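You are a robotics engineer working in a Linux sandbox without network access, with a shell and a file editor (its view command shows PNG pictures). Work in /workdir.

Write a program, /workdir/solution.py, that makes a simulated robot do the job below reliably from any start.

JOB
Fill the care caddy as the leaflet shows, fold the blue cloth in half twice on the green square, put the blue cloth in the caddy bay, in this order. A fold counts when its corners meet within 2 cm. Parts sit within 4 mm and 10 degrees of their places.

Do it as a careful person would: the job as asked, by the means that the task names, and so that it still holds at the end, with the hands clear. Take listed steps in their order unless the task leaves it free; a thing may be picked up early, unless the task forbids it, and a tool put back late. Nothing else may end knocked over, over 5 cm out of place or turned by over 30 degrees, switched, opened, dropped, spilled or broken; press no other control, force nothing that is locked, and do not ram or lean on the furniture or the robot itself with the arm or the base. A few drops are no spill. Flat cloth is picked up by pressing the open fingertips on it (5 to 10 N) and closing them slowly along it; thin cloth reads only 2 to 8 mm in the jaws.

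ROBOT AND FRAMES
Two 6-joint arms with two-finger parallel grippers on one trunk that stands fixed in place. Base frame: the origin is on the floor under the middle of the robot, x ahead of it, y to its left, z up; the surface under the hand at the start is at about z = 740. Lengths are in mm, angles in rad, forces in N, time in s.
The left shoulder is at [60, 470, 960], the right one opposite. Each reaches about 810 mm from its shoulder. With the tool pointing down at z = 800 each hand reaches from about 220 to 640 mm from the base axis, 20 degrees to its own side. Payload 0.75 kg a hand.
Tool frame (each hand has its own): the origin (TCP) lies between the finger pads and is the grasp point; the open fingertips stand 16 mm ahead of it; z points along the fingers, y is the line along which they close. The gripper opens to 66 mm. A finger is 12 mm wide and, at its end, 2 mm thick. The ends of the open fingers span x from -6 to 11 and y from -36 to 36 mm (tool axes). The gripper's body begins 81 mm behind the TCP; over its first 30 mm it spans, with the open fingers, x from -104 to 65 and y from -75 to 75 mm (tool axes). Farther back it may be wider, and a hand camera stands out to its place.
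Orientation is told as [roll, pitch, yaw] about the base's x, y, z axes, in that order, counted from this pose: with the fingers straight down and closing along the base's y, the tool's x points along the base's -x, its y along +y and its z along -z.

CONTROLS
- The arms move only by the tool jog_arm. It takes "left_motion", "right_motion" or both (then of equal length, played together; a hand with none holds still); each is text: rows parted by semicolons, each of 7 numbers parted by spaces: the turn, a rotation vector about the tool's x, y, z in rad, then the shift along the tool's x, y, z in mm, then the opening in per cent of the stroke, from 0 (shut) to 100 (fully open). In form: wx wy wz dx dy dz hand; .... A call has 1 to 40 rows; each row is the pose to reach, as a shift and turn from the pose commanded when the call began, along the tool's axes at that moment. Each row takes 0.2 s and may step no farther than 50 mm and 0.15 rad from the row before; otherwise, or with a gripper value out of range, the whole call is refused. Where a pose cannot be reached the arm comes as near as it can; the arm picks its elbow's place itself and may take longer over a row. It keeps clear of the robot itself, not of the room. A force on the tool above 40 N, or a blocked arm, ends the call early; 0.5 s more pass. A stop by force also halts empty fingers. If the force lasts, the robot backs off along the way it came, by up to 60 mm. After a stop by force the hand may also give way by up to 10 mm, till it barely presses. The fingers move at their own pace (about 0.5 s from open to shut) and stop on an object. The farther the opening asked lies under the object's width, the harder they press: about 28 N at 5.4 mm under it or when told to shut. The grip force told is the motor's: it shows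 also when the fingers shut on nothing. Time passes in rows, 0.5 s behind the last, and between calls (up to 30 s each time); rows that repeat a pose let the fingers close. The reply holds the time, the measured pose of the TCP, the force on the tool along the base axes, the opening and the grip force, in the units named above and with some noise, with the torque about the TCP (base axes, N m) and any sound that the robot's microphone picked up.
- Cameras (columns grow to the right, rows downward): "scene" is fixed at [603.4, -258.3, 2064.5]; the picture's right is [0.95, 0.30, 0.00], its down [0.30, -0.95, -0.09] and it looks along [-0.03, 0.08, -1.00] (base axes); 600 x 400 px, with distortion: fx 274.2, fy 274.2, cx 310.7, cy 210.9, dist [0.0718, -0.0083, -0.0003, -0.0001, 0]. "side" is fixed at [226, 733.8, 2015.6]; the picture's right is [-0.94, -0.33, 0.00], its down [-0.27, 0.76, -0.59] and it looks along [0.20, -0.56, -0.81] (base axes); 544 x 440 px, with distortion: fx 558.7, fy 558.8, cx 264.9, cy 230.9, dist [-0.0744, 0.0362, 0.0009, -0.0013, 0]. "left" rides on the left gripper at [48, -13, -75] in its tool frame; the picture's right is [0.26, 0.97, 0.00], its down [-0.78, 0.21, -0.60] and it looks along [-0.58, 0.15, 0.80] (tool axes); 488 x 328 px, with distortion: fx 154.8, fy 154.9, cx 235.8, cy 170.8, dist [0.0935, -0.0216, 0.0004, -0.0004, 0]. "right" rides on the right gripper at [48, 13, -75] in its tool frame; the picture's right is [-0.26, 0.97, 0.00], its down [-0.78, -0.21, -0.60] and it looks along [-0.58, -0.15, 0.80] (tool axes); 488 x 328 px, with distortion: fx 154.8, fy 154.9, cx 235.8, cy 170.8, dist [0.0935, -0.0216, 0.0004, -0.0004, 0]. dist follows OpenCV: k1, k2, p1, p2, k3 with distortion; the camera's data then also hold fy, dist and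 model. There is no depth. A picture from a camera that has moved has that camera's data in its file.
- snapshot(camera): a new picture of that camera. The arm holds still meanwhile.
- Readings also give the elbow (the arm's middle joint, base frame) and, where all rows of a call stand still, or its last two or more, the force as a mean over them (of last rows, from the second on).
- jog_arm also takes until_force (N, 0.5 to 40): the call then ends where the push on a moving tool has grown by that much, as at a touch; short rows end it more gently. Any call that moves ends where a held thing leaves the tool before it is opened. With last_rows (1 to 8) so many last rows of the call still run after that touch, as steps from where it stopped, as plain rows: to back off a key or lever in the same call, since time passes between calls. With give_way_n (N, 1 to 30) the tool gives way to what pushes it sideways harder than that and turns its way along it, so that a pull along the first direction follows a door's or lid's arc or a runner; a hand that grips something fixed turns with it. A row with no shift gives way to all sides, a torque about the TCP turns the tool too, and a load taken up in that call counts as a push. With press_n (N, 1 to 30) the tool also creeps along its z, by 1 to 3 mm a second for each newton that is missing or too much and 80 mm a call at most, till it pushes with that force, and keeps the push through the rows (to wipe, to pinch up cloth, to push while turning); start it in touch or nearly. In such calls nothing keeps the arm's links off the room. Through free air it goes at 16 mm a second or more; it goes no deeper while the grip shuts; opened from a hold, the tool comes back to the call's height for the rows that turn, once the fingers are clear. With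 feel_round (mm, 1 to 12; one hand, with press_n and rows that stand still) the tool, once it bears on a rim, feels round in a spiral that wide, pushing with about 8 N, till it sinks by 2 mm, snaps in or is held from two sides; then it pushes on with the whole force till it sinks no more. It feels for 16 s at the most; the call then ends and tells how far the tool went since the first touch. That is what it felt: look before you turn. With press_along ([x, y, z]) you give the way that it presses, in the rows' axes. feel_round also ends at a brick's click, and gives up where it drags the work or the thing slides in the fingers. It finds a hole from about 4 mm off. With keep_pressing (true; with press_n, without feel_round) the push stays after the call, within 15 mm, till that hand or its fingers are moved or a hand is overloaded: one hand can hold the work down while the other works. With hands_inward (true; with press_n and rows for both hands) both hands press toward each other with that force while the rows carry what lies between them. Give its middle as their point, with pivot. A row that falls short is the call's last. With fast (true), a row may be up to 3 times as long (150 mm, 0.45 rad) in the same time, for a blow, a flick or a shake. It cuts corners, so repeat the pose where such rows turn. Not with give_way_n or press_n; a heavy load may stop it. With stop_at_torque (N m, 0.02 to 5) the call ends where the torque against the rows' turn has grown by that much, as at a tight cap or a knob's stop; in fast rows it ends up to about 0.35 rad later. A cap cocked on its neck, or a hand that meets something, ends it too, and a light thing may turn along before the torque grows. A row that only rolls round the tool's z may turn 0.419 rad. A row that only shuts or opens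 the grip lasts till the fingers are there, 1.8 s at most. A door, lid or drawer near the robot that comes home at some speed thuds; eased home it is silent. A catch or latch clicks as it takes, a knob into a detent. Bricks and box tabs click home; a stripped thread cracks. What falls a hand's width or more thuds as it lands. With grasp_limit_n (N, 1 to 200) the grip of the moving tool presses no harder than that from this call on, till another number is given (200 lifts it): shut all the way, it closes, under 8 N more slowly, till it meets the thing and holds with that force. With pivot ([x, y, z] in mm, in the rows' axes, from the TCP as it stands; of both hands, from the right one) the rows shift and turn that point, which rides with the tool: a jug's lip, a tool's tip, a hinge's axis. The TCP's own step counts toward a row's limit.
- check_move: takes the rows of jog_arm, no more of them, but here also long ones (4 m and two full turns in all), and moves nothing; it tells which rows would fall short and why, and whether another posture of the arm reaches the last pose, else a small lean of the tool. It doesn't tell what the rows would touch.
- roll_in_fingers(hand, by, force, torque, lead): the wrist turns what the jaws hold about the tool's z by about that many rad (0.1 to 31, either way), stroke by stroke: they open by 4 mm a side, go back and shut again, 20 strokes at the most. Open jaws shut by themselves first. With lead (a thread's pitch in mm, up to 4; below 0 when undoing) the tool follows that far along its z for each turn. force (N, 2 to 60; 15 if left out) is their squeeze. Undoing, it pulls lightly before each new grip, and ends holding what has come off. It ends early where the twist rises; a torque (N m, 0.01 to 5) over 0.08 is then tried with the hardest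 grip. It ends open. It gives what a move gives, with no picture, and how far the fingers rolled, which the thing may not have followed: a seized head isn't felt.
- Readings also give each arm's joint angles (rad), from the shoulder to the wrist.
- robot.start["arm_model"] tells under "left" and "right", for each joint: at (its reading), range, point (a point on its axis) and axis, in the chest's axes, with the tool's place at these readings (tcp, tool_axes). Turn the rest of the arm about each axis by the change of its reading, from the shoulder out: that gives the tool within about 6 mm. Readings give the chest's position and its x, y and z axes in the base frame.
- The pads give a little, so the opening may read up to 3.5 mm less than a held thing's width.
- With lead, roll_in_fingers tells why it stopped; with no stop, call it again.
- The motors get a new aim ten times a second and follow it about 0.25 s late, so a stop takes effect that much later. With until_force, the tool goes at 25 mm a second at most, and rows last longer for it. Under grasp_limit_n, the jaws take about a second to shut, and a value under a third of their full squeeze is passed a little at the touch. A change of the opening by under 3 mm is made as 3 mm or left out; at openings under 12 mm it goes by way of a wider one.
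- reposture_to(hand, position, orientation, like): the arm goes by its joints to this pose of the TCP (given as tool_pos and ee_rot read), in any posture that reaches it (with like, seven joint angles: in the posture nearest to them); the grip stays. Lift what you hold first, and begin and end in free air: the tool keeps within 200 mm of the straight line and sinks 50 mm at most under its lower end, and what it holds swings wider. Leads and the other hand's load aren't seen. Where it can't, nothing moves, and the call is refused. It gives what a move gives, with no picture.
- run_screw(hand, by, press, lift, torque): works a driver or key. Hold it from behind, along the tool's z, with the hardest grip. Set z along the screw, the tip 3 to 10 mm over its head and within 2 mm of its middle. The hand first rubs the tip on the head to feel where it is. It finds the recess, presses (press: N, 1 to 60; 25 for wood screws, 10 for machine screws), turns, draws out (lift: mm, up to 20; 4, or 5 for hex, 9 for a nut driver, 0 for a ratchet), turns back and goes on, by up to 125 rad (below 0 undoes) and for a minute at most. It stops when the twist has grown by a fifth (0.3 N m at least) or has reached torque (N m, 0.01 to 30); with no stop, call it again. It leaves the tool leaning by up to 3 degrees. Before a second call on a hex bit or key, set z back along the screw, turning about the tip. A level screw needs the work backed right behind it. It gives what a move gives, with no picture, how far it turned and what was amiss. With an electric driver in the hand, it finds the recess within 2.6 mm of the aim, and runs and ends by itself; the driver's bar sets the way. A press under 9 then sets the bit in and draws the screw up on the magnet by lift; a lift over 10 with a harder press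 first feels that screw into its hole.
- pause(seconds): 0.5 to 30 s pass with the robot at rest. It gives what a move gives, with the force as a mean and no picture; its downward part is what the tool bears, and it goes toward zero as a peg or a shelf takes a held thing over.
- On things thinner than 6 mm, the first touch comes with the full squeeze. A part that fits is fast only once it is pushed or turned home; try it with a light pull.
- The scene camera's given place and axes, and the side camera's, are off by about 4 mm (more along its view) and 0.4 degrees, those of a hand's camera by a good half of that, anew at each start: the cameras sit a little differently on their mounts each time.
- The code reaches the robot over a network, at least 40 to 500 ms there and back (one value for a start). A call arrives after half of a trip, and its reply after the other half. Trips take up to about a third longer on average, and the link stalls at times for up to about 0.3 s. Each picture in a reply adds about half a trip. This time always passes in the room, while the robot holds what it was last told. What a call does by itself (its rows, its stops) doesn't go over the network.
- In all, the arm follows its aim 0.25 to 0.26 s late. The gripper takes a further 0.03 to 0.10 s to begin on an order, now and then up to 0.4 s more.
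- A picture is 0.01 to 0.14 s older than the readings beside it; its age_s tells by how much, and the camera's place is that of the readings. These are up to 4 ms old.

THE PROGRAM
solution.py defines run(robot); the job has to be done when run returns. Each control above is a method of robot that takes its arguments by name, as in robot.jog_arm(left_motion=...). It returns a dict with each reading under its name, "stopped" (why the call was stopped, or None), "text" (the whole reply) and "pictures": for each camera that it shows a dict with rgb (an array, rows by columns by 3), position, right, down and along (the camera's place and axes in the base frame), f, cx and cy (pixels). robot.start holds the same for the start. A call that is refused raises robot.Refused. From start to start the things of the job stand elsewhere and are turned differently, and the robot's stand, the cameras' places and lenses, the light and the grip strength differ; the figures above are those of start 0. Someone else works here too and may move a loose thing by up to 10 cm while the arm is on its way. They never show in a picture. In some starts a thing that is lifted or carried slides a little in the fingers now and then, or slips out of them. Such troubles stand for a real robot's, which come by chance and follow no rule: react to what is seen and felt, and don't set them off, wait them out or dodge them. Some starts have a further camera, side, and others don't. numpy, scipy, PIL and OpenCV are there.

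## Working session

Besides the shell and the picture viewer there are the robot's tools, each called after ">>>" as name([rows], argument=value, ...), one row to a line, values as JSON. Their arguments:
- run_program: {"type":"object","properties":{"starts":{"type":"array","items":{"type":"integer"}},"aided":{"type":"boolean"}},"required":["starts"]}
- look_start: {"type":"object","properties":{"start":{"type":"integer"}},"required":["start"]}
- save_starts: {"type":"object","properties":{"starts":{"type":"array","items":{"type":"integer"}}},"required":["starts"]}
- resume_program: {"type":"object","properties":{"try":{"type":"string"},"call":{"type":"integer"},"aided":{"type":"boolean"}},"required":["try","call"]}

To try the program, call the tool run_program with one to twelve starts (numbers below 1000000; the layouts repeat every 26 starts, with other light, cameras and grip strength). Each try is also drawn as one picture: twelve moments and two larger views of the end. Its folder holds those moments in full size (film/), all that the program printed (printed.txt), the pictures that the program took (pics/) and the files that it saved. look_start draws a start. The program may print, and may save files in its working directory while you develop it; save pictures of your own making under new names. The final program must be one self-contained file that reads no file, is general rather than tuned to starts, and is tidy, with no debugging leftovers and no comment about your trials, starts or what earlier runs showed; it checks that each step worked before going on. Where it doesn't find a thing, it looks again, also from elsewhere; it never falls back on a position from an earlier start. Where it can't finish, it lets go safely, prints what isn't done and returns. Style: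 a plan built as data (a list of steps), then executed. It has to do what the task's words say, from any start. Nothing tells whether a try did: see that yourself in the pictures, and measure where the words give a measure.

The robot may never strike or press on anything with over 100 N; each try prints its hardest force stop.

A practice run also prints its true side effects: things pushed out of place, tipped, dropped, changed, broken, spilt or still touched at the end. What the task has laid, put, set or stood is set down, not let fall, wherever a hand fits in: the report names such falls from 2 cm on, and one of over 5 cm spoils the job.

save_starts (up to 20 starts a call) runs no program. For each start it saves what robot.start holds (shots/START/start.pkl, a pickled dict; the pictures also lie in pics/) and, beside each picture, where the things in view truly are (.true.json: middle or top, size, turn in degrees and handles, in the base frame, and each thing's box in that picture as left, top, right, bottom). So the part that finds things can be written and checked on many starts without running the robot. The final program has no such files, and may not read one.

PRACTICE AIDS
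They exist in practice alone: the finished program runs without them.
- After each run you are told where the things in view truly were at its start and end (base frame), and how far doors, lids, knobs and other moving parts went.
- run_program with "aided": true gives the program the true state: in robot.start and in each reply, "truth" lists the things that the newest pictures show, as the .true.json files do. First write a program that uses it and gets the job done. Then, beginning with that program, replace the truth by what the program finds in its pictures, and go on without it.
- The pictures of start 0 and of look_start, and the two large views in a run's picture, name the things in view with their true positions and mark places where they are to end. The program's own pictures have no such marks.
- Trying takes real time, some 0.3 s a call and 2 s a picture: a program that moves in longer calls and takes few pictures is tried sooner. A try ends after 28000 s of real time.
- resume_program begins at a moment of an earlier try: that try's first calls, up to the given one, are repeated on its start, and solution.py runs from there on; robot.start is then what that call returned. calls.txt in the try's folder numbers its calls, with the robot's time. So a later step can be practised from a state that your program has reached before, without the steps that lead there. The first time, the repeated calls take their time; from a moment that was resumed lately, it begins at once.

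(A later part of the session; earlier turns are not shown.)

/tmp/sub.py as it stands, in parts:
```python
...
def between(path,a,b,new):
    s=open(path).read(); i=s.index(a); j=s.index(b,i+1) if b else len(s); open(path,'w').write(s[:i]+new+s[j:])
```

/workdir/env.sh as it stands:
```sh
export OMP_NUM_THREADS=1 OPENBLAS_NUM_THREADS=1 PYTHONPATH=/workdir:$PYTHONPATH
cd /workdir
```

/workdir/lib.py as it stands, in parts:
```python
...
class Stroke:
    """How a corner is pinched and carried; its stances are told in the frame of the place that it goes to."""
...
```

```bash
cd /workdir; cat src/70* src/50*
```

```text
# ---------------------------------------------------------------- the cloth and how it is seen

CLOTH = 281.0                     # the side of the open cloth
LEFT, RIGHT = 0, 1
ACROSS, INWARD = np.arange(-56, 57, 2.0), np.arange(-60, 110, 1.0)     # the map of a corner: its rows and columns
EDGE_STEPS = np.arange(-2, 9)     # by how many columns an edge may go inward from one row to the next


@dataclass
class Cloth:
    """Its near corners, which stay below, and its far ones, which are folded onto them; the left one comes first."""
    lower: np.ndarray
    upper: np.ndarray
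    skew: float = -5.0            # by how much the crease's middle lies to the left of the lower corners' middle
    doubts: tuple = (3.0, 3.0)    # by how much the lower corners may be off
    tip: np.ndarray = None        # the outermost point at the two right corners

    @property
    def middle(self):
        return on_table(np.mean([self.lower, self.upper], (0, 1)))

    def frame(self, side):
        """The frame of a lower corner: x runs towards the crease, y towards the other side."""
        leftward = flat(self.lower[LEFT] - self.lower[RIGHT])
        return pose(on_table(self.lower[side]), np.c_[np.cross(leftward, UP), leftward * (1 if side == RIGHT else -1), UP])

    def gap(self, side):
        return apply(inverse(self.frame(side)), self.upper[side])[:2]


def blueness(rgb):
    """About 0.11 for the cloth and not over 0 for the rest, in light and in shade."""
    red, green, blue = np.moveaxis(rgb, -1, 0)
    return np.minimum(blue - green, 2 * (green - red)) / (red + green + blue + 0.02)


def cloth_evidence(pictures, grid):
    """For each point, 1 where the cloth shows, -1 where something else does and 0 where it is out of sight."""
    votes = 0
    for picture in pictures:
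        pixels = picture.pixels(grid)
        votes += np.where(blueness(picture.sample(picture.rgb, pixels)) > 0.045, 1, -1) * picture.shows(pixels)
    return np.sign(votes)


def largest_patch(mask):
    patches, _ = ndimage.label(ndimage.binary_opening(mask))
    return patches == 1 + np.argmax(np.bincount(patches.ravel(), minlength=2)[1:])


def cloth_points(pictures, around, reach, height):
    """The points of the largest patch of cloth near a place, taken to lie at this height over the table."""
    grid = table_grid(around[0] + reach * np.array([-1, 1]), around[1] + reach * np.array([-1, 1]), 2.0, TABLE + height)
    return grid[largest_patch(cloth_evidence(pictures, grid) > 0)]


def fit_corner(frame, pictures, length, doubt):
    """The frame of a corner near this one, with the cloth towards x and y, and the share of its edges that show there."""
    places = np.arange(6, length, 4.0)[:, None]
    edges = Edges.join([Edges.of(places * along, along, -inward, "blue") for along, inward in (np.eye(3)[:2], np.eye(3)[1::-1])])
    return fit(lambda eye: edges, frame, pictures, (doubt, doubt, 0, 0, 0, 4), (10, 6, 4, 2.5, 1.5))


def outermost(picture, frame):
    """The point of the cloth that juts out farthest near a corner's frame; None if that is hidden."""
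    inward = unit(frame[:3, 0] + frame[:3, 1])
    along, across = np.mgrid[-38:39, -52:53]
    grid = on_table(frame[:3, 3], 1.5) + along[..., None] * inward + across[..., None] * np.cross(UP, inward)
    seen = cloth_evidence([picture], grid)
    cloth = largest_patch(seen > 0)
    if cloth.sum() < 60:
        return None
    first = along[cloth].min()
    tip = cloth & (along < first + 5)
    if first < -34 or np.abs(across[tip]).max() > 50 or np.mean(seen[ndimage.binary_dilation(tip, iterations=3)] == 0) > 0.1:
        return None
    return grid[tip].mean(0) - inward * (along[tip].mean() - first + 2.5)


def open_cloth(pictures, grid):
    """The cloth that lies open in these pictures, and how much of it does."""
    square, score = best_square(cloth_evidence(pictures, grid), grid, CLOTH / 2)
    if score < 0.45:
        return None, 0.0
    corners, shares = [], []
    for x, y in ((-1, 1), (-1, -1), (1, 1), (1, -1)):
        guess = square @ pose([x * CLOTH / 2, y * CLOTH / 2, 1], np.diag([-x, -y, 1.0]))
        seen, share = fit_corner(guess, pictures, 110, 6)
        corners.append((seen if share > 0.4 else guess)[:3, 3])
        shares.append(share)
    return Cloth(*np.reshape(corners, (2, 2, 3))), min(shares)


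def corner_map(picture, corner, inward):
    """In each row of a corner's map, where the cloth begins; and for each cell, how plainly an edge shows on the cloth."""
    across = np.arange(ACROSS[0], ACROSS[-1] + 1)[:, None, None] * np.cross(UP, inward)
    pixels = picture.pixels(corner + across + INWARD[:, None] * inward)
    rgb = picture.sample(picture.rgb, pixels)
    cloth = ndimage.binary_opening((blueness(ndimage.gaussian_filter(rgb, (0.7, 0.7, 0))) > 0.04) & picture.shows(pixels))
    inner = ndimage.binary_erosion(cloth, iterations=2, border_value=1)
    if inner.sum() < 500:
        raise Trouble("the cloth's corner is not where it was")
    nearest = ndimage.distance_transform_edt(~inner, return_distances=False, return_indices=True)
    shade = np.log(rgb.sum(-1) + 0.05)[tuple(nearest)]
    a, b, aa, ab, bb = (ndimage.gaussian_filter(shade, 1.1, order) for order in ((1, 0), (0, 1), (2, 0), (1, 1), (0, 2)))
    line = (aa + bb) / 2 + np.hypot((aa - bb) / 2, ab) + 0.2 * np.hypot(a, b)
    line = np.where(inner, np.clip(line / (np.median(line[inner]) + 0.004) - 1.6, -1, 1.5), -0.3)
    outline = np.where(cloth.any(1), INWARD[cloth.argmax(1)] - 2, INWARD[-1])
    return outline[::2], ndimage.maximum_filter1d(line, 2, 0)[::2]


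def cheapest_edges(cost):
    """For each cell, the cost of the best edge from there to the first row, and a function that gives its columns."""
    total, steps = cost.copy(), np.zeros(cost.shape, int)
    reached = np.clip(np.arange(len(INWARD)) + EDGE_STEPS[:, None], 0, len(INWARD) - 1)
    for row in range(1, len(cost)):
        options = total[row - 1][reached] + (0.07 * np.abs(EDGE_STEPS - 2) ** 1.5 + 0.6 * (EDGE_STEPS < 0))[:, None]
        total[row] += options.min(0)
        steps[row] = np.take_along_axis(reached, options.argmin(0)[None], 0)[0]

    def columns(row, column):
        return columns(row - 1, steps[row, column]) + [column] if row else [column]
    return total, columns


def unlikely(misses):
    """The cost of misses, told in their usual size; now and then one is much greater."""
    return 2.5 * np.log1p(np.square(misses) / 4)


def corner_choices(picture, frame, doubt):
    """Places for the lower of two corners near a frame, a few for the upper one, and the cost of each pair.

    The upper layer's edges follow the outline or a dark line; the lower layer has to account for the rest of the outline.
    """
    corner, inward = frame[:3, 3] + 2 * UP, unit(frame[:3, 0] + frame[:3, 1])
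    axes = np.array([np.cross(UP, inward), inward])
    outline, line = corner_map(picture, corner, inward)
    depth = INWARD - outline[:, None]
    cost = np.where(depth < -1, 3.0, np.where(depth < 2.7, -0.25, -line)) * np.exp(-0.5 * (ACROSS / 45) ** 2)[:, None]
    (first, first_columns), (last, last_columns) = cheapest_edges(cost), cheapest_edges(cost[::-1])
    tips = first + last[::-1] - cost + 0.5 * (ACROSS[:, None] ** 2 + INWARD ** 2) / doubt ** 2

    places = np.reshape(np.meshgrid(*[np.arange(-24, 25, 1.5)] * 2), (2, -1)).T
    slants, run = np.arange(-15, 16, 3.0), ACROSS - places[:, 0, None, None]
    miss = (places[:, 1, None, None] + np.abs(run) * np.tan(np.radians(45 + slants))[:, None] - outline) / (1.2 + 0.036 * np.abs(run))
    misfit = np.array([run < 0, run >= 0]) * miss ** 2 / (1 + miss ** 2) * np.exp(-0.5 * (ACROSS / 21) ** 2)
    protrusion, shortfall = 2.25 * np.sum(misfit * (miss < 0), -1) + 0.5 * (slants / 7) ** 2, 0.5 * misfit * (miss > 0)

    uppers, costs = [], []
    for row, column in sorted(np.argwhere(tips == ndimage.minimum_filter(tips, (7, 13))), key=lambda cell: tips[tuple(cell)])[:6]:
        edge = INWARD[first_columns(row, column) + last_columns(len(ACROSS) - 1 - row, column)[-2::-1]]
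        uppers.append((ACROSS[row], INWARD[column] - 1.5))
        costs.append(tips[row, column] + np.min(protrusion + shortfall @ np.clip((edge - outline - 2) / 2, 0, 1), -1).sum(0))
    return corner + (places + (0, 1)) @ axes, corner + np.array(uppers) @ axes, np.array(costs)


def crease_of(points, frame):
    """How far the strip reaches along its right corner's x at seven places from left to right, and the y of its middle there."""
    local = apply(inverse(frame), points)
    places = np.linspace(CLOTH - 25, 25, 7)
    depths = np.array([local[np.abs(local[:, 1] - place) < 3, 0].max(initial=0) for place in places])
    band = local[np.abs(local[:, 0] - np.interp(-local[:, 1], -places, depths) + 20) < 6, 1]
    return depths, (band.min() + band.max()) / 2 if len(band) else CLOTH / 2


def folded_strip(cloth, choices, depths, middle):
    """The cloth, folded once, that best agrees with the choices for its corners, with its crease and with what was expected."""
    back, sides = inverse(cloth.frame(RIGHT)), []
    for expected, doubt, (lowers, uppers, costs), depth in zip(apply(back, cloth.lower), cloth.doubts, choices, depths[[0, -1]]):
        x, y = (apply(back, lowers) - expected)[:, :2].T
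        costs = costs + unlikely((2 * depth - x - expected[0] - apply(back, uppers)[:, :1] - 272) / 7)
        sides.append((x, y, costs.min(0) + 1.5 * unlikely(np.hypot(x, y) / doubt), costs.argmin(0)))
    (left_x, left_y, left_cost), (right_x, right_y, right_cost) = np.array(sides[LEFT][:3])[..., None], sides[RIGHT][:3]
    skew = middle - (norm(cloth.lower[LEFT] - cloth.lower[RIGHT]) + left_y + right_y) / 2 + 0.4 * (left_x - right_x)
    total = left_cost + right_cost + unlikely((skew - cloth.skew) / 4) + unlikely((left_y - right_y) / 4)
    best = np.unravel_index(total.argmin(), total.shape)
    return Cloth(np.array([choices[side][0][best[side]] for side in (LEFT, RIGHT)]),
                 np.array([choices[side][1][sides[side][3][best[side]]] for side in (LEFT, RIGHT)]), (skew[best] + cloth.skew) / 2)


@dataclass
class Stack:
    """The cloth folded twice, by its outline: x of its frame runs from the loose corners to the folded one."""
    frame: np.ndarray
    sides: np.ndarray
    fullness: float
    folded_corner: np.ndarray

    @staticmethod
    def of(points, diagonal):
        """The stack that these points show, its diagonal having about that bearing."""
        if len(points) < 1000:
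            raise Trouble("the folded cloth is not where it was")
        middle, sides, angle = cv2.minAreaRect(np.float32(points[:, :2]))
        frame = flat_pose(*middle, np.radians(wound_near(angle + 45, diagonal, 90)))
        along = apply(inverse(frame), points)[:, 0]
        tip = points[along > along.max() - 10].mean(0)
        tip += frame[:3, 0] * (along.max() - apply(inverse(frame), tip)[0])
        return Stack(frame, np.array(sides), 4 * len(points) / np.prod(sides), on_table(tip))

    @property
    def tidy(self):
        return self.sides.max() < 180 and self.sides.min() > 110 and self.fullness > 0.75


# ---------------------------------------------------------------- the parts and how they are found

HUES = {"red": (2, 12), "orange": (34, 8), "yellow": (46, 7), "green": (143, 18), "purple": (266, 18),
        "blue": (213, 16)}        # middle and spread, in degrees


def likeness(rgb, colour):
    """How surely each pixel has this colour, from 0 to 1."""
    hue, saturation, value = np.moveaxis(cv2.cvtColor(np.float32(rgb), cv2.COLOR_RGB2HSV), -1, 0)
    if colour == "dark":
        return np.clip((0.6 - value) * 5, 0, 1) * np.clip((0.45 - saturation) * 5, 0, 1)
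    middle, spread = HUES[colour]
    return np.exp(-0.5 * (((hue - middle + 180) % 360 - 180) / spread) ** 2) * np.clip((saturation - 0.2) * 5, 0, 1)


@dataclass(eq=False)
class Part:
    """A round thing; its frame has its origin in its foot and z along its axis."""
    name: str
    profile: list                 # from the foot's middle on: radius, height, colour of the face up to there
    marks: list                   # heights on the axis with the colour that shows there
    bodies: list                  # the cylinders that enclose it: radius, height
    grip: float                   # the height at which it is held
    pose: np.ndarray = None
    home: bool = False

    @property
    def radius(self):
        return self.bodies[0][0]

    @property
    def height(self):
        return self.bodies[-1][1]

    @property
    def upright(self):
        return self.pose[2, 2] > 0.8

    def middle(self, frame=None):
        return apply(self.pose if frame is None else frame, UP * self.grip)

    def blocks(self, frame=None):
        frame = self.pose if frame is None else frame
        return [Block(frame @ pose(UP * height / 2), (radius, height / 2), round=True) for radius, height in self.bodies]

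    def edges(self, eye):
        """The outlines of its coloured faces as seen from this point of its frame."""
        corners = np.array([(0, 0)] + [step[:2] for step in self.profile], float)
        colours = [step[2] for step in self.profile]
        slopes = unit(np.diff(corners, axis=0))
        around, found = circle(28), []

        def at(direction, section):
            return section[0] * direction + section[1] * UP

        def facing(k):
            return np.sum(unit(eye - at(around, corners[k])) * at(around, (slopes[k, 1], -slopes[k, 0])), 1)

        for k, colour in enumerate(colours):
            if colour is None:
                continue
            for other, corner, sign in ((k - 1, k, -1), (k + 1, k + 1, 1)):
                if 0 <= other < len(colours):
                    rim_points = Edges.of(at(around, corners[corner]), np.cross(UP, around), sign * at(around, slopes[k]), colour)
                    found.append(rim_points.only((facing(k) > 0) & (facing(other) <= 0) if colours[other] == colour else
                                                 facing(k) > 0.2))
            (radius, height), (outward, upward) = corners[k], slopes[k]
            across = upward * np.hypot(*eye[:2])
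            towards = radius * upward + (eye[2] - height) * outward
            if abs(towards) < 0.9 * abs(across):
                for side in (-1, 1):
                    direction = level(bearing(eye) + side * np.degrees(np.arccos(towards / across)))
                    count = int(norm(corners[k + 1] - corners[k]) / 2.5)
                    points = np.linspace(at(direction, corners[k]), at(direction, corners[k + 1]), count + 2)[1:-1]
                    found.append(Edges.of(points, at(direction, slopes[k]), at(direction, (upward, -outward)), colour))
        return Edges.join(found)


def make_parts():
    parts = [
        Part("tub", [(22.2, 0, None), (22.2, 17, None), (22.2, 36, "green"), (22.2, 46.4, None), (17.9, 46.4, None),
                     (0, 46.4, "orange")], [(25, "green"), (46, "orange")], [(22, 48)], 38),
        Part("lid", [(23.9, 0.5, "green"), (23.9, 13, "green"), (0, 13, "green")], [(7, "green")], [(24, 13)], 6.5),
        Part("bottle", [(15.9, 0, "orange"), (15.9, 19.7, "orange"), (15.9, 47, None), (15.9, 54.3, "orange"),
                        (5.8, 69.2, "orange"), (0, 69.2, None)], [(8, "orange"), (58, "orange")], [(16, 66), (7, 90)], 45),
        Part("cap", [(9, 0, "dark"), (9, 21, "dark"), (6.5, 25, "dark"), (0, 25, "dark")],
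             [(6, "dark"), (19, "dark")], [(9, 25)], 13)]
    parts += [Part(colour, [(9.8, 0, colour), (9.8, 49.4, colour), (4.6, 54.3, colour), (0, 54.3, colour)],
                   [(10, colour), (27, colour), (44, colour)], [(10, 54), (bristles, 107)], 45)
              for colour, bristles in zip(RING_COLOURS, (8.5, 6.5, 4.5))]
    return {part.name: part for part in parts}


def lying_pose(part, heading):
    return pose(UP * part.radius, turn([0, 0, np.radians(heading)]) @ turn([0, np.pi / 2, 0]))


def resting_spread(frame, across=8.0):
    """How far a thing that stands or lies on something may be off a guess."""
    return (across, across, 1.5, 0.7, 0.7, 0.0) if frame[2, 2] > 0.8 else (across, across, 1.5, 1.5, 1.5, 15.0)


def candidates(part, pictures, grid, count=5):
    """The poses on the grid at which the part's colours show on its axis and not beside it."""
    step, slices = grid[1, 0, 0] - grid[0, 0, 0], {}

    def seen(colour, point):
        height = round(point[2])
        if (colour, height) not in slices:
            total, views = 0, 0
            for picture in pictures:
                pixels = picture.pixels(grid + UP * height)
                weight = picture.shows(pixels) / np.sum((grid - picture.eye) ** 2, -1) * 300 ** 2
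                total, views = total + weight * picture.sample(likeness(picture.rgb, colour), pixels), views + weight
            slices[colour, height] = ndimage.gaussian_filter(total / (views + 0.2), part.radius / 3 / step)
        return np.roll(slices[colour, height], -np.round(point[:2] / step).astype(int), (0, 1))

    found = []
    for frames in ([np.eye(4)], [lying_pose(part, heading) for heading in range(0, 360, 20)]):
        frames = [shifted(frame, -part.middle(frame) * [1, 1, 0]) for frame in frames]
        scores = []
        for frame in frames:
            beside = [way for way in circle(8) @ frame[:3, :3].T if abs(way[2]) < 0.1]
            scores.append(np.mean([seen(colour, mark) - np.mean([seen(colour, mark + (part.radius + 8) * way) for way in beside], 0)
                                   for height, colour in part.marks for mark in [apply(frame, UP * height)]], 0))
        best, which = np.max(scores, 0), np.argmax(scores, 0)
        peaks = np.argwhere((best == ndimage.maximum_filter(best, int(25 / step))) & (best > max(0.06, 0.3 * best.max())))
        for i, j in sorted(peaks, key=lambda peak: -best[tuple(peak)])[:count]:
            found.append(shifted(frames[which[i, j]], grid[i, j]))
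    return found


def agreement(part, frame, pictures):
    """The share of the part's outline that shows as an edge with its colour just inside and another just outside."""
    fitting = visible = 0
    for picture in pictures:
        edges = part.edges(apply(inverse(frame), picture.eye)).moved(frame)
        if not len(edges.points):
            continue
        hits, at = picture.find_edges(edges, 1.5), picture.pixels(edges.points)
        sides = picture.sample(picture.rgb, np.array([at - 1.5 * hits.across, at + 2.5 * hits.across]))
        inside, outside = sum(likeness(sides, colour) * np.all(edges.colours == SIGNALS[colour], 1)
                              for colour in {step[2] for step in part.profile if step[2]})
        close = np.abs(np.sum((at - hits.pixels) * hits.across, 1)) < 1.0
        weight = (200 / max(norm(picture.eye - frame[:3, 3]), 200)) ** 2
        fitting += weight * np.sum(hits.found * close * np.clip(2 * (inside - outside), 0, 1))
        visible += weight * hits.visible.sum()
    return fitting / max(visible, 12)


def end_for_end(part, frame):
    """A lying part's pose with its coloured length turned round."""
    middle = np.mean([height for height, _ in part.marks])
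    return frame @ pose(2 * middle * UP, np.diag([1.0, -1.0, -1.0]))


def right_way_round(part, frame, pictures):
    """From -1 to 1, how surely a lying cap's black mouth or a brush's bristles are at the end where the pose has them."""
    votes = 0.0
    for picture, (sign, way) in itertools.product(pictures, ((1, frame), (-1, end_for_end(part, frame)))):
        if part.name == "cap":
            facing = unit(way[:3, 3] - picture.eye) @ way[:3, 2]
            patches = picture.pixels(apply(way, np.vstack([2 * circle(8), 4.5 * circle(8)])[:, None] + 1.5 * circle(4)))
            body = picture.pixels(apply(way, 4 * circle(4)[:, None] + np.arange(8, 21, 2)[:, None] * UP))
            if facing > 0.35 and picture.shows(patches).all() and picture.shows(body).all():
                darkest = picture.sample(picture.rgb, patches).mean((1, 2)).min() / np.median(picture.sample(picture.rgb, body))
                votes += sign * 3 * (facing - 0.25) * np.clip((0.45 - darkest) * 6, -0.7, 1)
        elif part.name in RING_COLOURS:
            axis = apply(way, np.arange(76, 102, 3)[:, None] * UP)
            aside = 13 * unit(np.cross(axis - picture.eye, way[:3, 2]))
            pixels = picture.pixels(np.array([axis, axis + aside, axis - aside]))
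            if picture.shows(pixels).all():
                on, *beside = picture.sample(picture.rgb, pixels)
                votes += sign * 2 * np.median(np.min(np.linalg.norm(beside - on, axis=-1), 0))
    return float(np.clip(votes, -1, 1))


def search(part, pictures, grid):
    """The part's possible poses in these pictures with their scores, the best first."""
    results = []
    for guess in candidates(part, pictures, grid):
        pair = []
        for frame in [guess] if guess[2, 2] > 0.5 else [guess, end_for_end(part, guess)]:
            frame, _ = fit(part.edges, frame, pictures, resting_spread(frame), (5, 4, 3, 2, 1.5))
            score = agreement(part, frame, pictures)
            pair.append((score + 0.3 * (frame[2, 2] < 0.5) * right_way_round(part, frame, pictures), score, frame))
        results.append(max(pair, key=lambda option: option[0])[1:])
    return sorted(results, key=lambda result: -result[0] - 0.1 * (result[1][2, 2] > 0.5 and part.name != "cap"))
```

```bash
cd /workdir; cat src/30* src/40*; cat dev/wrap.py
```

```text
# ---------------------------------------------------------------- pictures

def camera_pose(data):
    u, _, vt = np.linalg.svd(np.array([data["right"], data["down"], data["along"]], float).T)
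    return pose(data["position"], u @ vt)


def white_of(rgb):
    """How a camera renders the light grey of the table, judged from the pale things in one picture."""
    pixels = rgb.reshape(-1, 3)[::5].astype(np.float32)
    bright, dim = pixels.max(1), pixels.min(1)
    pale = (bright - dim < 0.25 * bright) & (bright < 253)
    if pale.sum() < 200:
        return np.full(3, max(np.percentile(bright, 90), 60), np.float32)
    cast = np.median(pixels[pale & (dim >= np.percentile(dim[pale], 75))], 0)
    return np.float32(cast / cast.mean() * max(np.percentile(dim, 94), 120))


class Picture:
    """A picture with its camera, scaled to make the table white; one from a hand follows its arm's calibration."""

    def __init__(self, data, arm=None):
        self.focal = np.array([data["f"], data.get("fy", data["f"])], float)
        self.centre = np.array([data["cx"], data["cy"]], float) - 0.5
        self.dist = np.array(data.get("dist", np.zeros(5)), float)
        self.camera = camera_pose(data)
        self.arm = arm
        self.raw = data["rgb"]
        self.size = self.raw.shape[:2]
        if arm:
            self.reading, self.joints, self.width = self.camera @ inverse(arm.told_mount), arm.joints, arm.width
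            self.update()
        else:
            self.hidden, self.rgb = np.zeros(self.size, np.uint8), self.raw / white_of(self.raw)

    def update(self):
        self.tool = self.arm.corrected(self.reading, self.joints)
        self.camera = self.tool @ self.arm.true_mount()
        self.hidden, self.rgb = finger_mask(self), self.raw / self.arm.white

    @property
    def eye(self):
        return self.camera[:3, 3]

    def pixels(self, points, camera=None):
        local = apply(inverse(self.camera if camera is None else camera), points)
        depth = np.maximum(local[..., 2], 0.05 * np.hypot(local[..., 0], local[..., 1]) + 1e-6)
        x, y = local[..., 0] / depth, local[..., 1] / depth
        k1, k2, p1, p2, k3 = self.dist
        r2 = np.minimum(x * x + y * y, 3.6)
        gain = 1 + r2 * (k1 + r2 * (k2 + r2 * k3))
        bent = np.stack([x * gain + 2 * p1 * x * y + p2 * (r2 + 2 * x * x),
                         y * gain + p1 * (r2 + 2 * y * y) + 2 * p2 * x * y], -1)
        return bent * self.focal + self.centre

    def rays(self, pixels):
        flat = (np.asarray(pixels, float).reshape(-1, 2) - self.centre) / self.focal
        flat = cv2.undistortPointsIter(flat[:, None], np.eye(3), self.dist, None, None, (3, 30, 1e-9))[:, 0]
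        return unit(np.c_[flat, np.ones(len(flat))] @ self.camera[:3, :3].T)

    def on_plane(self, pixels, z):
        rays = self.rays(pixels)
        return self.eye + rays * (z - self.eye[2]) / np.minimum(rays[:, 2:], -1e-3)

    def sample(self, layer, pixels, outside=0.0):
        flat = pixels.reshape(-1, 2).astype(np.float32)
        count = len(flat)
        flat = np.resize(flat, (count // 1024 + 1, 1024, 2))
        values = cv2.remap(layer, flat, None, cv2.INTER_LINEAR, borderValue=(outside,) * 4)
        return values.reshape(-1, *layer.shape[2:])[:count].reshape(pixels.shape[:-1] + layer.shape[2:])

    def shows(self, pixels):
        return self.sample(self.hidden, pixels, 255) == 0

    def find_edges(self, edges, reach):
        """Look across each expected edge for the place where its colour signal falls off."""
        at = self.pixels(edges.points)
        along = self.pixels(edges.points + 0.1 * edges.tangents) - at
        across = unit(np.c_[-along[:, 1], along[:, 0]])
        across *= np.sign(np.sum(across * (self.pixels(edges.points + 0.1 * edges.normals) - at), 1))[:, None]
        steps = np.arange(-reach - 1.5, reach + 1.51, 0.25)
        probes = at[:, None] + across[:, None] * steps[:, None]
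        signal = np.einsum("nsc,nc->ns", self.sample(self.rgb, probes), edges.colours[:, :3])
        signal = np.maximum(signal + edges.colours[:, 3:], -0.03)
        fall = ndimage.gaussian_filter1d(signal[:, :-8] - signal[:, 8:], 1.5, axis=1)
        steps, rows = steps[4:-4], np.arange(len(at))
        peaks = np.zeros(fall.shape, bool)
        peaks[:, 1:-1] = (fall[:, 1:-1] >= fall[:, :-2]) & (fall[:, 1:-1] > fall[:, 2:])
        best = np.argmax(fall * peaks * np.exp(-0.5 * (steps / reach) ** 2), 1).clip(1, len(steps) - 2)
        before, peak, after = (fall[rows, best + k] for k in (-1, 0, 1))
        offset = steps[best] + 0.25 * np.clip(0.5 * (before - after) / np.minimum(before - 2 * peak + after, -1e-6), -1, 1)
        visible = self.shows(probes[:, ::3]).all(1)
        return EdgeHits(at + across * offset[:, None], across, visible, visible & peaks[rows, best] & (peak > 0.035))


@dataclass
class Edges:
    """Points on expected edges; each one's colour signal is higher behind its normal than ahead of it."""
    points: np.ndarray
    tangents: np.ndarray
    normals: np.ndarray
    colours: np.ndarray

    @staticmethod
    def of(points, tangents, normals, colour):
        shape = np.shape(points)
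        return Edges(*(np.broadcast_to(np.asarray(a, float), shape) for a in (points, tangents, normals)),
                     np.tile(SIGNALS[colour], (shape[0], 1)))

    @staticmethod
    def join(parts):
        return Edges(*(np.vstack(arrays) for arrays in zip(*(vars(part).values() for part in parts))))

    def moved(self, frame):
        axes = frame[:3, :3].T
        return Edges(apply(frame, self.points), self.tangents @ axes, self.normals @ axes, self.colours)

    def only(self, chosen):
        return Edges(*(array[chosen] for array in vars(self).values()))


@dataclass
class EdgeHits:
    pixels: np.ndarray
    across: np.ndarray
    visible: np.ndarray
    found: np.ndarray

    def misses(self, pixels):
        return np.sum((pixels - self.pixels) * self.across, 1)[self.found]


SIGNALS = {                       # weights of red, green, blue and one that make a colour stand out from the table
    "red": (1.0, -0.6, -0.4, 0), "yellow": (0.5, 0.5, -1.0, 0), "purple": (0.6, -1.1, 0.5, 0),
    "orange": (1.0, 0.0, -1.0, 0), "green": (-1.0, 1.3, -0.3, 0), "blue": (-0.6, -0.4, 1.0, 0),
    "dark": (-0.33, -0.34, -0.33, 1), "light": (0.33, 0.34, 0.33, 0),
}


def signal_of(rgb, colour):
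    return rgb @ np.float32(SIGNALS[colour][:3]) + SIGNALS[colour][3]


def rim(centre, radius, colour, count=24):
    around = circle(count)
    return Edges.of(np.asarray(centre) + radius * around, np.cross(UP, around), around, colour)


def rectangle(half_x, half_y, colour, spacing):
    sides = []
    for normal, depth, half in (((1, 0, 0), half_x, half_y), ((-1, 0, 0), half_x, half_y),
                                ((0, 1, 0), half_y, half_x), ((0, -1, 0), half_y, half_x)):
        tangent = np.cross(UP, normal)
        places = np.arange(-half + spacing / 2, half, spacing)[:, None]
        sides.append(Edges.of(depth * np.array(normal) + places * tangent, tangent, normal, colour))
    return Edges.join(sides)


def descend(misses, values, tolerance, rounds=2):
    """Robust least squares for values that are expected within about one of zero."""
    for _ in range(rounds):
        miss = misses(values)
        if not len(miss):
            break
        slopes = np.array([misses(values + 1e-3 * step) - miss for step in np.eye(len(values))]).T / 1e-3
        weights = 1 / (1 + (miss / (tolerance + np.median(np.abs(miss)))) ** 2) / max(tolerance, 1) ** 2
        normal = slopes.T @ (weights[:, None] * slopes) + np.eye(len(values))
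        values = values - np.linalg.solve(normal, slopes.T @ (weights * miss) + values)
    return values


def fit(edges_of, guess, pictures, spread, reaches, axes=np.eye(3)):
    """The pose near the guess at which a thing's edges lie on those in the pictures, and the share that then do.

    edges_of(eye) gives them in its own frame; spread tells how far it may be off along and about the axes (mm, degrees).
    """
    def frame_at(values):
        shift, twist = np.reshape(values * spread, (2, 3)) @ axes.T
        return pose(guess[:3, 3] + shift, turn(np.radians(twist)) @ guess[:3, :3])

    def misses(values):
        frame = frame_at(values)
        return np.concatenate([hits.misses(picture.pixels(apply(frame, points))) for picture, points, hits in terms])

    values = np.zeros(6)
    for reach in reaches:
        terms, frame = [], frame_at(values)
        for picture in pictures:
            edges = edges_of(apply(inverse(frame), picture.eye))
            terms.append((picture, edges.points, picture.find_edges(edges.moved(frame), reach)))
        values = descend(misses, values, reach / 4)
    visible = sum(hits.visible.sum() for _, _, hits in terms)
    return frame_at(values), np.sum(np.abs(misses(values)) < 0.8) / max(visible, 12)


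# ---------------------------------------------------------------- caddy, green square and calibration

CADDY_HALF = (95.0, 150.0)        # in the caddy's frame the bay lies towards -y, the pockets towards +y
HOLES = {"tub": (45.0, 117.8, 23.5), "bottle": (-45.0, 117.8, 17.25),           # x, y, radius
         "red": (60.0, 61.2, 11.25), "yellow": (0.0, 61.2, 11.25), "purple": (-60.0, 61.2, 11.25)}
RING_COLOURS = ("red", "yellow", "purple")
RING_RADIUS = 16.0
BAY_CENTRE, BAY_HALF = np.array([0.0, -55.0, 0.0]), 90.0
SQUARE_HALF = 300.0
SQUARE_EDGES = rectangle(SQUARE_HALF, SQUARE_HALF, "green", 15)


def caddy_edges(eye, holes=HOLES):
    """The caddy's edges in its own frame, without those whose near wall would blur them."""
    parts = []
    for name, (x, y, radius) in ((name, HOLES[name]) for name in holes):
        if name in RING_COLOURS:
            hole = rim((x, y, 0), radius, name)
            parts += [rim((x, y, 0), RING_RADIUS, name),
                      Edges(hole.points, hole.tangents, -hole.normals, hole.colours)]
        else:
            parts.append(rim((x, y, 0), radius, "dark", 32))
    outline = rectangle(*CADDY_HALF, "dark", 10)
    facing = np.sum((eye - outline.points) * outline.normals, 1) > 0
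    return Edges.join(parts + [outline.only(~facing)])


def leaflet_block(caddy):
    """The room behind the caddy, where the leaflet leans."""
    foot = caddy @ pose([CADDY_HALF[0] + 20, -70, TABLE - DECK], turn([0, np.radians(27), 0]))
    return Block(foot @ pose([100, 0, 150]), (100, 350, 150))


def table_grid(x_range, y_range, step, z):
    x, y = np.meshgrid(np.arange(*x_range, step), np.arange(*y_range, step), indexing="ij")
    return np.stack([x, y, np.full(x.shape, z)], -1)


def find_caddy(picture):
    """The caddy's pose from its three coloured rings, with a score, as this picture alone shows it."""
    step = 2.0
    grid = table_grid((200, 900), (-300, 550), step, DECK)
    pixels = picture.pixels(grid)
    rgb = picture.sample(picture.rgb, pixels) * picture.shows(pixels)[..., None]
    distance = np.hypot(*np.mgrid[-12:13, -12:13]) * step
    on, inside, outside = (np.float32(m / m.sum()) for m in
                           (abs(distance - 13.6) < 2.6, distance < 7, abs(distance - 22) < 2.5))
    dark = np.clip((0.85 - cv2.filter2D(rgb.min(2), -1, outside)) * 4, 0, 1)
    peaks = {}
    for colour in RING_COLOURS:
        signal = signal_of(rgb, colour).clip(0)
        ring, core, surround = (cv2.filter2D(signal, -1, kernel) for kernel in (on, inside, outside))
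        score = (ring - np.maximum(core, surround)) * dark
        found = np.argwhere((score == ndimage.maximum_filter(score, 9)) & (score > 0.015))
        peaks[colour] = sorted(((score[i, j], *grid[i, j]) for i, j in found), reverse=True)[:6]
    best = 0.0, None
    for triple in itertools.product(*peaks.values()):
        scores, (red, yellow, purple) = np.array(triple)[:, 0], np.array(triple)[:, 1:]
        score = np.prod(scores) ** (1 / 3)
        if 95 < norm(red - purple) < 150 and norm(yellow - (red + purple) / 2) < 6 and score > best[0]:
            yaw = np.radians(bearing(red - purple))
            centre = yellow - turn([0, 0, yaw]) @ [*HOLES["yellow"][:2], 0]
            best = score, (flat_pose(*centre[:2], yaw, DECK), picture.pixels(np.array([red, yellow, purple])))
    return best


def best_square(evidence, grid, half):
    """The pose of the square that covers most of the evidence on a grid, and the mean of what it covers."""
    step = grid[1, 0, 0] - grid[0, 0, 0]
    count = int(1.45 * half / step)
    offsets = np.stack(np.mgrid[-count:count + 1, -count:count + 1], -1) * step
    best = None, 0.0
    for yaw in np.radians(np.arange(-44, 45, 2)):
        kernel = np.float32(np.abs(offsets @ turn([0, 0, yaw])[:2, :2]).max(2) < half)
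        score = cv2.filter2D(np.float32(evidence), -1, kernel / kernel.sum(), borderType=cv2.BORDER_CONSTANT)
        if score.max() > best[1]:
            best = flat_pose(*grid.reshape(-1, 3)[score.argmax(), :2], yaw), score.max()
    return best


def find_square(pictures):
    """The green square's pose: where a square of its size covers most green and least else."""
    grid, green = table_grid((0, 1200), (-1300, 200), 5.0, TABLE), 0
    for picture in pictures:
        pixels = picture.pixels(grid)
        rgb = picture.sample(picture.rgb, pixels)
        seen = picture.shows(pixels) & (rgb.max(2) > 0.3) & (signal_of(rgb, "blue") < 0.15)
        green += np.where(signal_of(rgb, "green") > 0.18 * rgb.max(2), 1, -1) * seen
    square, score = best_square(green, grid, SQUARE_HALF)
    return square if score > 0.4 else None


def find_mount(arm, pictures):
    """Correct the camera's place on the hand by where the open fingers show in its pictures."""
    outlines = []
    for side in (-1, 1):
        for start, end, normal in (((7.8, 2.8, 16), (17.0, 20.9, -28), (1, 0.5, 0)),
                                   ((-0.7, -0.2, 16), (-16.3, 4.1, -28), (-0.3, -1, 0))):
            points = (np.linspace(start, end, 45)[12:] + [0, pictures[0].width / 2, 0]) * [1, side, 1]
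            outlines.append(Edges.of(points, unit(points[1] - points[0]), np.multiply(normal, [1, side, 1]), "dark"))
    blur = copy.copy(pictures[0])
    blur.rgb, blur.hidden, blur.camera = np.mean([p.rgb for p in pictures], 0), 0 * blur.hidden, arm.mount
    hand, _ = fit(lambda eye: Edges.join(outlines), np.eye(4), [blur], (2.5, 2, 4, 0.1, 0.1, 0.1), (12, 8, 5, 3, 2))
    arm.mount = inverse(hand) @ arm.mount


ERROR_SCALE = np.r_[np.radians([2, 1, 1, 5, 3, 3]), 5, 5, 1.0, 0.5, 0.5, 0.5, np.radians([0.25] * 3)]


class Calibration:
    """Finds the errors of both arms' readings together with the places of the caddy and the square."""

    def __init__(self, arms, caddy, square):
        self.arms, self.guesses = arms, (caddy, square)
        self.pictures, self.rings = [], []
        self.values = np.zeros(15 * len(arms) + 6)

    def unpack(self, values):
        errors = {arm: values[15 * k:15 * k + 15] * ERROR_SCALE for k, arm in enumerate(self.arms)}
        marks = [guess @ flat_pose(15 * x, 15 * y, 0.04 * yaw, 0)
                 for guess, (x, y, yaw) in zip(self.guesses, values[-6:].reshape(2, 3))]
        return errors, marks

    def add(self, picture):
        """Take in a picture; its rings, where they show, give the first rough correction."""
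        picture.update()
        self.pictures.append(picture)
        score, found = find_caddy(picture)
        if score > 0.06 and norm(found[0][:3, 3] - self.guesses[0][:3, 3]) < 120:
            centres = [[*HOLES[colour][:2], 0] for colour in RING_COLOURS]
            self.rings.append((picture, 0, centres, lambda at: 3 * (at - found[1]).ravel()))
            self.solve(self.rings, 3.0)

    def refine(self, reaches=(30, 20, 14, 10, 7, 5, 3.5, 2.5, 1.5)):
        """Fit the edges from coarse to fine; returns for each arm the share of visible edge points that fit."""
        for reach in reaches:
            terms, fitting = [], {arm: [] for arm in self.arms}
            for picture in self.pictures:
                caddy, square = self.unpack(self.values)[1]
                marks = [(1, square, SQUARE_EDGES)]
                if reach < 15:
                    marks.append((0, caddy, caddy_edges(apply(inverse(caddy), picture.eye), HOLES if reach < 6 else ())))
                for index, mark, edges in marks:
                    edges = edges.only(np.linalg.norm(apply(mark, edges.points) - picture.eye, axis=1) < 650)
                    if len(edges.points):
                        hits = picture.find_edges(edges.moved(mark), reach)
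                        terms.append((picture, index, edges.points, hits.misses))
                        good = np.sum(np.abs(hits.misses(picture.pixels(apply(mark, edges.points)))) < 0.8)
                        fitting[picture.arm].append((good, hits.visible.sum()))
            self.solve(terms + self.rings * (reach > 3), reach / 4, rounds=2)
        return {arm: good / max(visible, 1) for arm in self.arms for good, visible in [np.sum(fitting[arm], 0)]}

    def balance(self):
        """Take each camera's white from the table beside the caddy."""
        points = apply(self.caddy, table_grid((-220, -110), (-120, 150), 8, TABLE - DECK).reshape(-1, 3))
        for arm in self.arms:
            seen = np.vstack([p.sample(p.raw, p.pixels(points))[p.shows(p.pixels(points))]
                              for p in self.pictures if p.arm is arm]).astype(np.float32)
            if len(seen) > 200:
                arm.white = np.median(seen[seen.min(1) >= np.percentile(seen.min(1), 50)], 0)
        for picture in self.pictures:
            picture.update()

    def solve(self, terms, tolerance, rounds=3):
        def misses(values):
            errors, marks = self.unpack(values)
            cameras = {p: p.arm.corrected(p.reading, p.joints, errors[p.arm]) @ p.arm.true_mount(errors[p.arm])
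                       for p in {term[0] for term in terms}}
            return np.concatenate([measure(picture.pixels(apply(marks[index], points), cameras[picture]))
                                   for picture, index, points, measure in terms])

        self.values = descend(misses, self.values, tolerance, rounds)
        errors, (self.caddy, self.square) = self.unpack(self.values)
        for arm in self.arms:
            arm.errors = errors[arm]
        for picture in self.pictures:
            picture.update()


TRAVEL = TABLE + 170              # at this height of the tool everything on the table is passed over


def views(arm, target, blocks, spins, gazes, heights):
    """Poses from which the hand's camera looks down on the target, gaze degrees beside the tool's axis."""
    for swing, tilt, spin, gaze, height in itertools.product((-25, 0, 25), (-20, -5, 10, 25, 40), spins, gazes, heights):
        tool = tool_pose((0, 0, 0), arm.heading_to(target) + swing, tilt, spin)
        sight = tool[:3, :3] @ turn([0, -np.radians(gaze), 0])[:, 2]
        eye = apply(tool, arm.mount[:3, 3])
        tool = shifted(tool, target - (target[2] - height - eye[2]) / min(sight[2], -0.01) * sight - eye)
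        joints = arm.joints_for(tool)
        if (sight[2] < -0.6 and tool[0, 3] > 290 and arm.slack(tool) > 5 and abs(joints[3]) < 1.25
                and clearance(apply(tool, np.vstack([HAND_POINTS, [0, 0, FINGERTIP]])), blocks) > 45):
            yield tool, joints, sight


def unlike_views(arm, target, count, blocks):
    """Some views of the target from postures as unlike as can be."""
    options = [(joints * [4, 2, 2, 2, 1.5, 1], tool) for tool, joints, _ in
               views(arm, target, blocks, range(-120, 121, 30), (5, 28), (TRAVEL, TRAVEL + 70))]
    chosen = sorted(options, key=lambda option: abs(option[0][3]) + abs(option[0][5]))[:1]
    while 0 < len(chosen) < min(count, len(options)):
        chosen.append(max(options, key=lambda option: min(norm(option[0] - c[0]) for c in chosen)))
    return [tool for _, tool in sorted(chosen, key=lambda option: option[0][5])]


def best_view(arm, target, blocks, height=TRAVEL + 30, sight=(0.2, 0, -1), gazes=(15,)):
    """The view of the target that comes nearest to the wanted line of sight, if there is any."""
    options = [(np.degrees(np.arccos(min(has @ unit(sight), 1))) + 8 * abs(joints[3]) + 5 * abs(joints[5]), tool)
               for tool, joints, has in views(arm, target, blocks, range(-90, 91, 30), gazes, (height,))]
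    return min(options, key=lambda option: option[0])[1] if options else None


def park(arm):
    """Lift the hand and take it aside, out of the other's way."""
    rise(arm)
    heading = 0 if arm.name == "left" else -25
    arm.swing(tool_pose(arm.shoulder + 290 * level(heading) + [0, 0, 40], heading))


def rise(arm, height=TRAVEL):
    if arm.tool[2, 3] < height - 15:
        arm.lift(height)


def calibrate(robot, left, right):
    """Look at the caddy and the square from many sides until the arms' errors are known."""
    pictures = [Picture(data, {"left": left, "right": right}.get(name))
                for name, data in robot.start["pictures"].items()]
    park(right)
    caddy = square = None
    for y in (200, 50, 350, -50, None):
        score, found = max(map(find_caddy, pictures), key=lambda result: result[0])
        caddy = found[0] if score > 0.08 else None
        square = find_square(pictures)
        if y is None or (caddy is not None and square is not None):
            break
        left.swing(tool_pose([380, y, TRAVEL + 70], -20))
        pictures += [left.look(), right.look(), Picture(robot.snapshot(camera="scene")["pictures"]["scene"])]
    if caddy is None or square is None:
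        raise Trouble("the caddy or the green square is not to be seen")
    calibration = Calibration((left, right), caddy, square)
    holes = apply(caddy, [0, 80, 0])
    corners = sorted(apply(square, [(x, y, 0) for x in (-260, 260) for y in (-260, 260)]),
                     key=lambda corner: corner[0])[:2]
    for arm, targets in ((left, [(holes, 7)]), (right, [(apply(caddy, [0, 20, 0]), 4)] + [(corner, 3) for corner in corners])):
        pictures = []
        for target, count in targets:
            for tool in unlike_views(arm, target, count, ROBOT_BLOCKS + [leaflet_block(caddy)]):
                arm.swing(tool)
                pictures.append(arm.look())
        park(arm)
        find_mount(arm, pictures)
        for picture in pictures:
            calibration.add(picture)
    calibration.balance()
    shares = calibration.refine()
    print(f" calibrated on {len(calibration.pictures)} pictures;",
          ", ".join(f"{share:.0%} of the {arm.name} camera's edges fit" for arm, share in shares.items()))
    calibration.rings = []
    return calibration


import pickle, time, sys, traceback, glob, os
import numpy as np
np.set_printoptions(linewidth=200,suppress=True,precision=1)
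class Rec:
    def __init__(s,robot): s._r=robot; s.start=robot.start; s.Refused=robot.Refused; s.log=[]; s.base=0; s.truth={t['name']:t for t in robot.start.get('truth',[])}
    def __reduce__(s): return (dict,())
    def __getattr__(s,n):
        if n.startswith('_'): raise AttributeError(n)
        def call(**kw):
            r=getattr(s._r,n)(**kw); s.log.append((n,kw,r))
            for t in r.get('truth',[]) or []: s.truth[t['name']]=t
            extra=[l for l in r['text'].split('\n') if not l.startswith(('left_','right_','chest','clock','left joints','right joints','taken','stops so far'))]
            if extra or r['stopped']: print('   [%d]'%(s.base+len(s.log)),r['stopped'],extra)
            return r
        return call
    def checkpoint(s,state,name=''):
        import lib
        n=s.base+len(s.log); print(f'== checkpoint {n} {name}')
        pickle.dump((n,state,s.truth,s.log[-1][2].get('clock')),open(f'ck_{n:04d}.pkl','wb'))
    def restore(s,path):
        s.base,state,s.truth,_=pickle.load(open(path,'rb')); return state
class Tee:
    """Everything goes to full.txt; only lines that are not indented (or all, with VERBOSE) go to the console."""
    def __init__(s,out): s.out=out; s.f=open('full.txt','w'); s.buf=''
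    def write(s,t):
        s.f.write(t); s.f.flush(); s.buf+=t
        while '\n' in s.buf:
            l,s.buf=s.buf.split('\n',1)
            if VERBOSE[0] or not l.startswith((' ','==')) or l.startswith('  File'): s.out.write(l+'\n')
    def flush(s): s.out.flush()
VERBOSE=[False]
def recorded(f):
    def g(robot):
        r=Rec(robot); t=time.time(); out=sys.stdout; sys.stdout=Tee(out)
        try: f(r)
        except Exception: traceback.print_exc(file=sys.stdout)
        finally: pickle.dump((r.start,r.log),open('log.pkl','wb')); print(' calls %d wall %.0f cpu %.0f'%(len(r.log),time.time()-t,time.process_time())); sys.stdout=out
    return g
```

```bash
cd /workdir; for r in runs/10[0-3]_start{128,148,53,70,111}; do [ -d $r ] && { echo == $r; grep -n -i "reach" $r/full.txt | cut -c1-400 | head -4; }; done; ls runs/103_start79; du -sh runs; df -h . | tail -1
```

```text
== runs/102_start128
12:   [77] None ["right hand out of reach, approached as far as the arm can: row 10 (row 10: the arm would meet the robot's body; short by 22.0 mm and 0.0 rad)"]
34:    raise Trouble(f"the {arm.name} arm was stopped: {arm.reply['stopped'] or 'out of reach'}")
35:lib.Trouble: the right arm was stopped: out of reach
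== runs/102_start148
28:   [141] None ["right hand out of reach, approached as far as the arm can: row 10 (row 10: the arm would meet the robot's body; short by 4.0 mm and 0.0 rad)"]
54:    raise Trouble(f"the {arm.name} arm was stopped: {arm.reply['stopped'] or 'out of reach'}")
55:lib.Trouble: the right arm was stopped: out of reach
== runs/103_start53
28:   [144] None ["right hand out of reach, approached as far as the arm can: row 11 (row 11: the arm would meet the robot's body; short by 4.0 mm and 0.0 rad)"]
54:    raise Trouble(f"the {arm.name} arm was stopped: {arm.reply['stopped'] or 'out of reach'}")
55:lib.Trouble: the right arm was stopped: out of reach
== runs/103_start70
23:   [128] None ["right hand out of reach, approached as far as the arm can: row 12 (row 12: the arm would meet the robot's body; short by 14.0 mm and 0.0 rad)"]
49:    raise Trouble(f"the {arm.name} arm was stopped: {arm.reply['stopped'] or 'out of reach'}")
50:lib.Trouble: the right arm was stopped: out of reach
== runs/102_start111
7:   [65] None ['right hand out of reach, approached as far as the arm can: row 19 (row 19: the arm is stretched; short by 4.0 mm and 0.052 rad)']
30:    raise Trouble(f"the {arm.name} arm was stopped: {arm.reply['stopped'] or 'out of reach'}")
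31:lib.Trouble: the right arm was stopped: out of reach
calls.txt
ck_0039.pkl
ck_0082.pkl
ck_0099.pkl
film
film.png
full.txt
log.pkl
looks.pkl
order.pkl
pics
printed.txt
solution.py
17G	runs
/dev/vda        252G   19G   63G  24% /
```

```bash
cd /workdir; . ./env.sh; cat > /tmp/e.py <<'EOF'
from dev.sub import *
p='src/80_folding.py'
between(p,'FIRST_FOLD = Stroke(','SECOND_FOLD','''FIRST_FOLD = Stroke(135, (-10, 34), 2, [(137, 171, 50, 155, 0), (-30, 168, 84, 165, 0), (-8, 102, 122, 190, 0),
                                        (-4, 20, 24, 220, 0), (122, 119, 169, 210, 0), (35, 42, 80, 220, 0),
                                        (17, 29, 42, 222, 8), (14, 20, 14, 225, 25)], (5, 6, 7, 8), 151)
''')
EOF
cat dev/sub.py; python /tmp/e.py; sed -n 1,16p src/80*; grep -v "step gap" runs/094_start14/full.txt | cut -c1-200 | head -70
```

```text
def sub(path,old,new):
    s=open(path).read(); assert s.count(old)==1,(path,old,s.count(old)); open(path,'w').write(s.replace(old,new))
def between(path,a,b,new):
    s=open(path).read(); i=s.index(a); j=s.index(b,i+1) if b else len(s); open(path,'w').write(s[:i]+new+s[j:])
# ---------------------------------------------------------------- folding the cloth and stowing it

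# The left far corner is drawn across the cloth, which turns the right one over too; then it is lifted
# again to let the flap fall smooth, and laid on the left near corner.
FIRST_FOLD = Stroke(135, (-10, 34), 2, [(137, 171, 50, 155, 0), (-30, 168, 84, 165, 0), (-8, 102, 122, 190, 0),
                                        (-4, 20, 24, 220, 0), (122, 119, 169, 210, 0), (35, 42, 80, 220, 0),
                                        (17, 29, 42, 222, 8), (14, 20, 14, 225, 25)], (5, 6, 7, 8), 151)
SECOND_FOLD = Stroke(135, (-16, 44), 4, [(210, 60, 90, 145, 0), (130, 110, 100, 165, 0), (50, 100, 80, 195, 0),
                                         (35, 50, 60, 215, 0), (22, 22, 22, 225, 15)], (4, 5))
AIMS = np.array([(5, 5), (2, 1)])  # where the upper corners should lie on the lower ones; the second fold draws them out a little
CLOSE_ENOUGH = 16.0               # the gap up to which they are left as they are
MEETING = 20.0                    # the gap up to which a fold counts


def overview(bench, arm, target, height=TRAVEL + 75):
    return bench.view(arm, on_table(target), 5, height=height, sight=(0.2, 0, -1), gazes=(8,))
 calibrated on 17 pictures; 87% of the left camera's edges fit, 72% of the right camera's edges fit
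== checkpoint 38 calibrated
  survey tub 3.4 lid 1.2 bot 4.4 cap 2.0 red 3.8 yel 1.4 pur 1.3
  move tub left cost 33 [559.3 222.  744. ] tilt 0
   refit tub 0.67
   refit tub 0.71
   before closing [-0.2  0.1  1.2]
   width 42.6
   refit tub 0.80
   in hand [-0.4 -0.  -0.7] [-0.2 -0.3 -0. ]
   caddy 0.52 [-0.3 -0.5 -0.7] [-0.  -0.   0.1]
   settled True [-0.4 -0.4 18.1]
   lowered [ 1.  -0.2  2.3] [ 6.5 -2.9 12.6]
   refit tub 0.71
   seen [ 1.3 -0.6  2.3] 0.3817349189489763
      TRUE [ 2.  -0.8] foot [744.0, 791.0] tilt 0
  move lid left cost 29 [558.8 221.5 784. ] tilt 0
   refit lid 0.84
   refit lid 0.79
   before closing [-0.5  0.8 -0.1]
   width 45.9
   refit lid 0.86
   in hand [ 0.7 -0.1  0.9] [-0.   3.9  0. ]
   caddy 0.50 [ 0.1  0.1 -0.4] [-0.  -0.   0.1]
   settled False [0.3 0.4 8.8]
   lowered [ 1.8 -0.3  2.2] [ 3.5 -1.3 10.6]
   [104] None ['heard: snap']
   pushed [ 1.7 -0.5  1.4] [ 0.   0.  12.6]
   refit lid 0.89
   seen [ 1.3 -0.9 -0.2] 0.33619158710429126
      TRUE [ 1.  -0.8] foot [784.0, 797.0] tilt 0
  move bottle left cost 74 [468.6 221.7 744. ] tilt 50
   refit bottle 0.07
looking again, since the bottle is not where it was
  survey tub 1.3 lid 1.4 bot 3.7 cap 1.8 red 3.6 yel 1.7 pur 0.9
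  move bottle left cost 74 [468.6 221.7 744. ] tilt 50
   refit bottle 0.08
looking again, since the bottle is not where it was
  survey tub 1.3 lid 1.4 bot 3.9 cap 1.3 red 3.8 yel 1.6 pur 0.9
  move bottle left cost 74 [468.6 221.7 744. ] tilt 50
   refit bottle 0.06
looking again, since the bottle is not where it was
  survey tub 1.3 lid 1.4 bot 4.0 cap 1.5 red 3.8 yel 1.7 pur 1.2
  move bottle left cost 74 [468.6 221.7 744. ] tilt 50
   refit bottle 0.07
looking again, since the bottle is not where it was
  survey tub 1.3 lid 1.4 bot 3.7 cap 1.5 red 3.6 yel 1.7 pur 0.8
  move bottle left cost 74 [468.6 221.7 744. ] tilt 50
   refit bottle 0.07
looking again, since the bottle is not where it was
  survey tub 1.3 lid 1.4 bot 4.3 cap 1.4 red 4.2 yel 1.9 pur 1.4
  move bottle left cost 74 [468.6 221.7 744. ] tilt 50
   refit bottle 0.07
looking again, since the bottle is not where it was
  survey tub 1.3 lid 1.4 bot 3.9 cap 1.6 red 3.4 yel 1.8 pur 0.9
  move bottle left cost 74 [468.6 221.7 744. ] tilt 50
   refit bottle 0.07
looking again, since the bottle is not where it was
  survey tub 1.3 lid 1.4 bot 4.3 cap 1.4 red 4.0 yel 1.7 pur 1.1
  move bottle left cost 74 [468.6 221.7 744. ] tilt 50
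   refit bottle 0.08
looking again, since the bottle is not where it was
  survey tub 1.3 lid 1.4 bot 4.0 cap 1.4 red 3.7 yel 1.7 pur 1.0
  move bottle left cost 74 [468.6 221.7 744. ] tilt 50
   refit bottle 0.07
looking again, since the bottle is not where it was
Traceback (most recent call last):
  File "/workdir/dev/wrap.py", line 35, in g
    try: f(r)
         ~^^^
```

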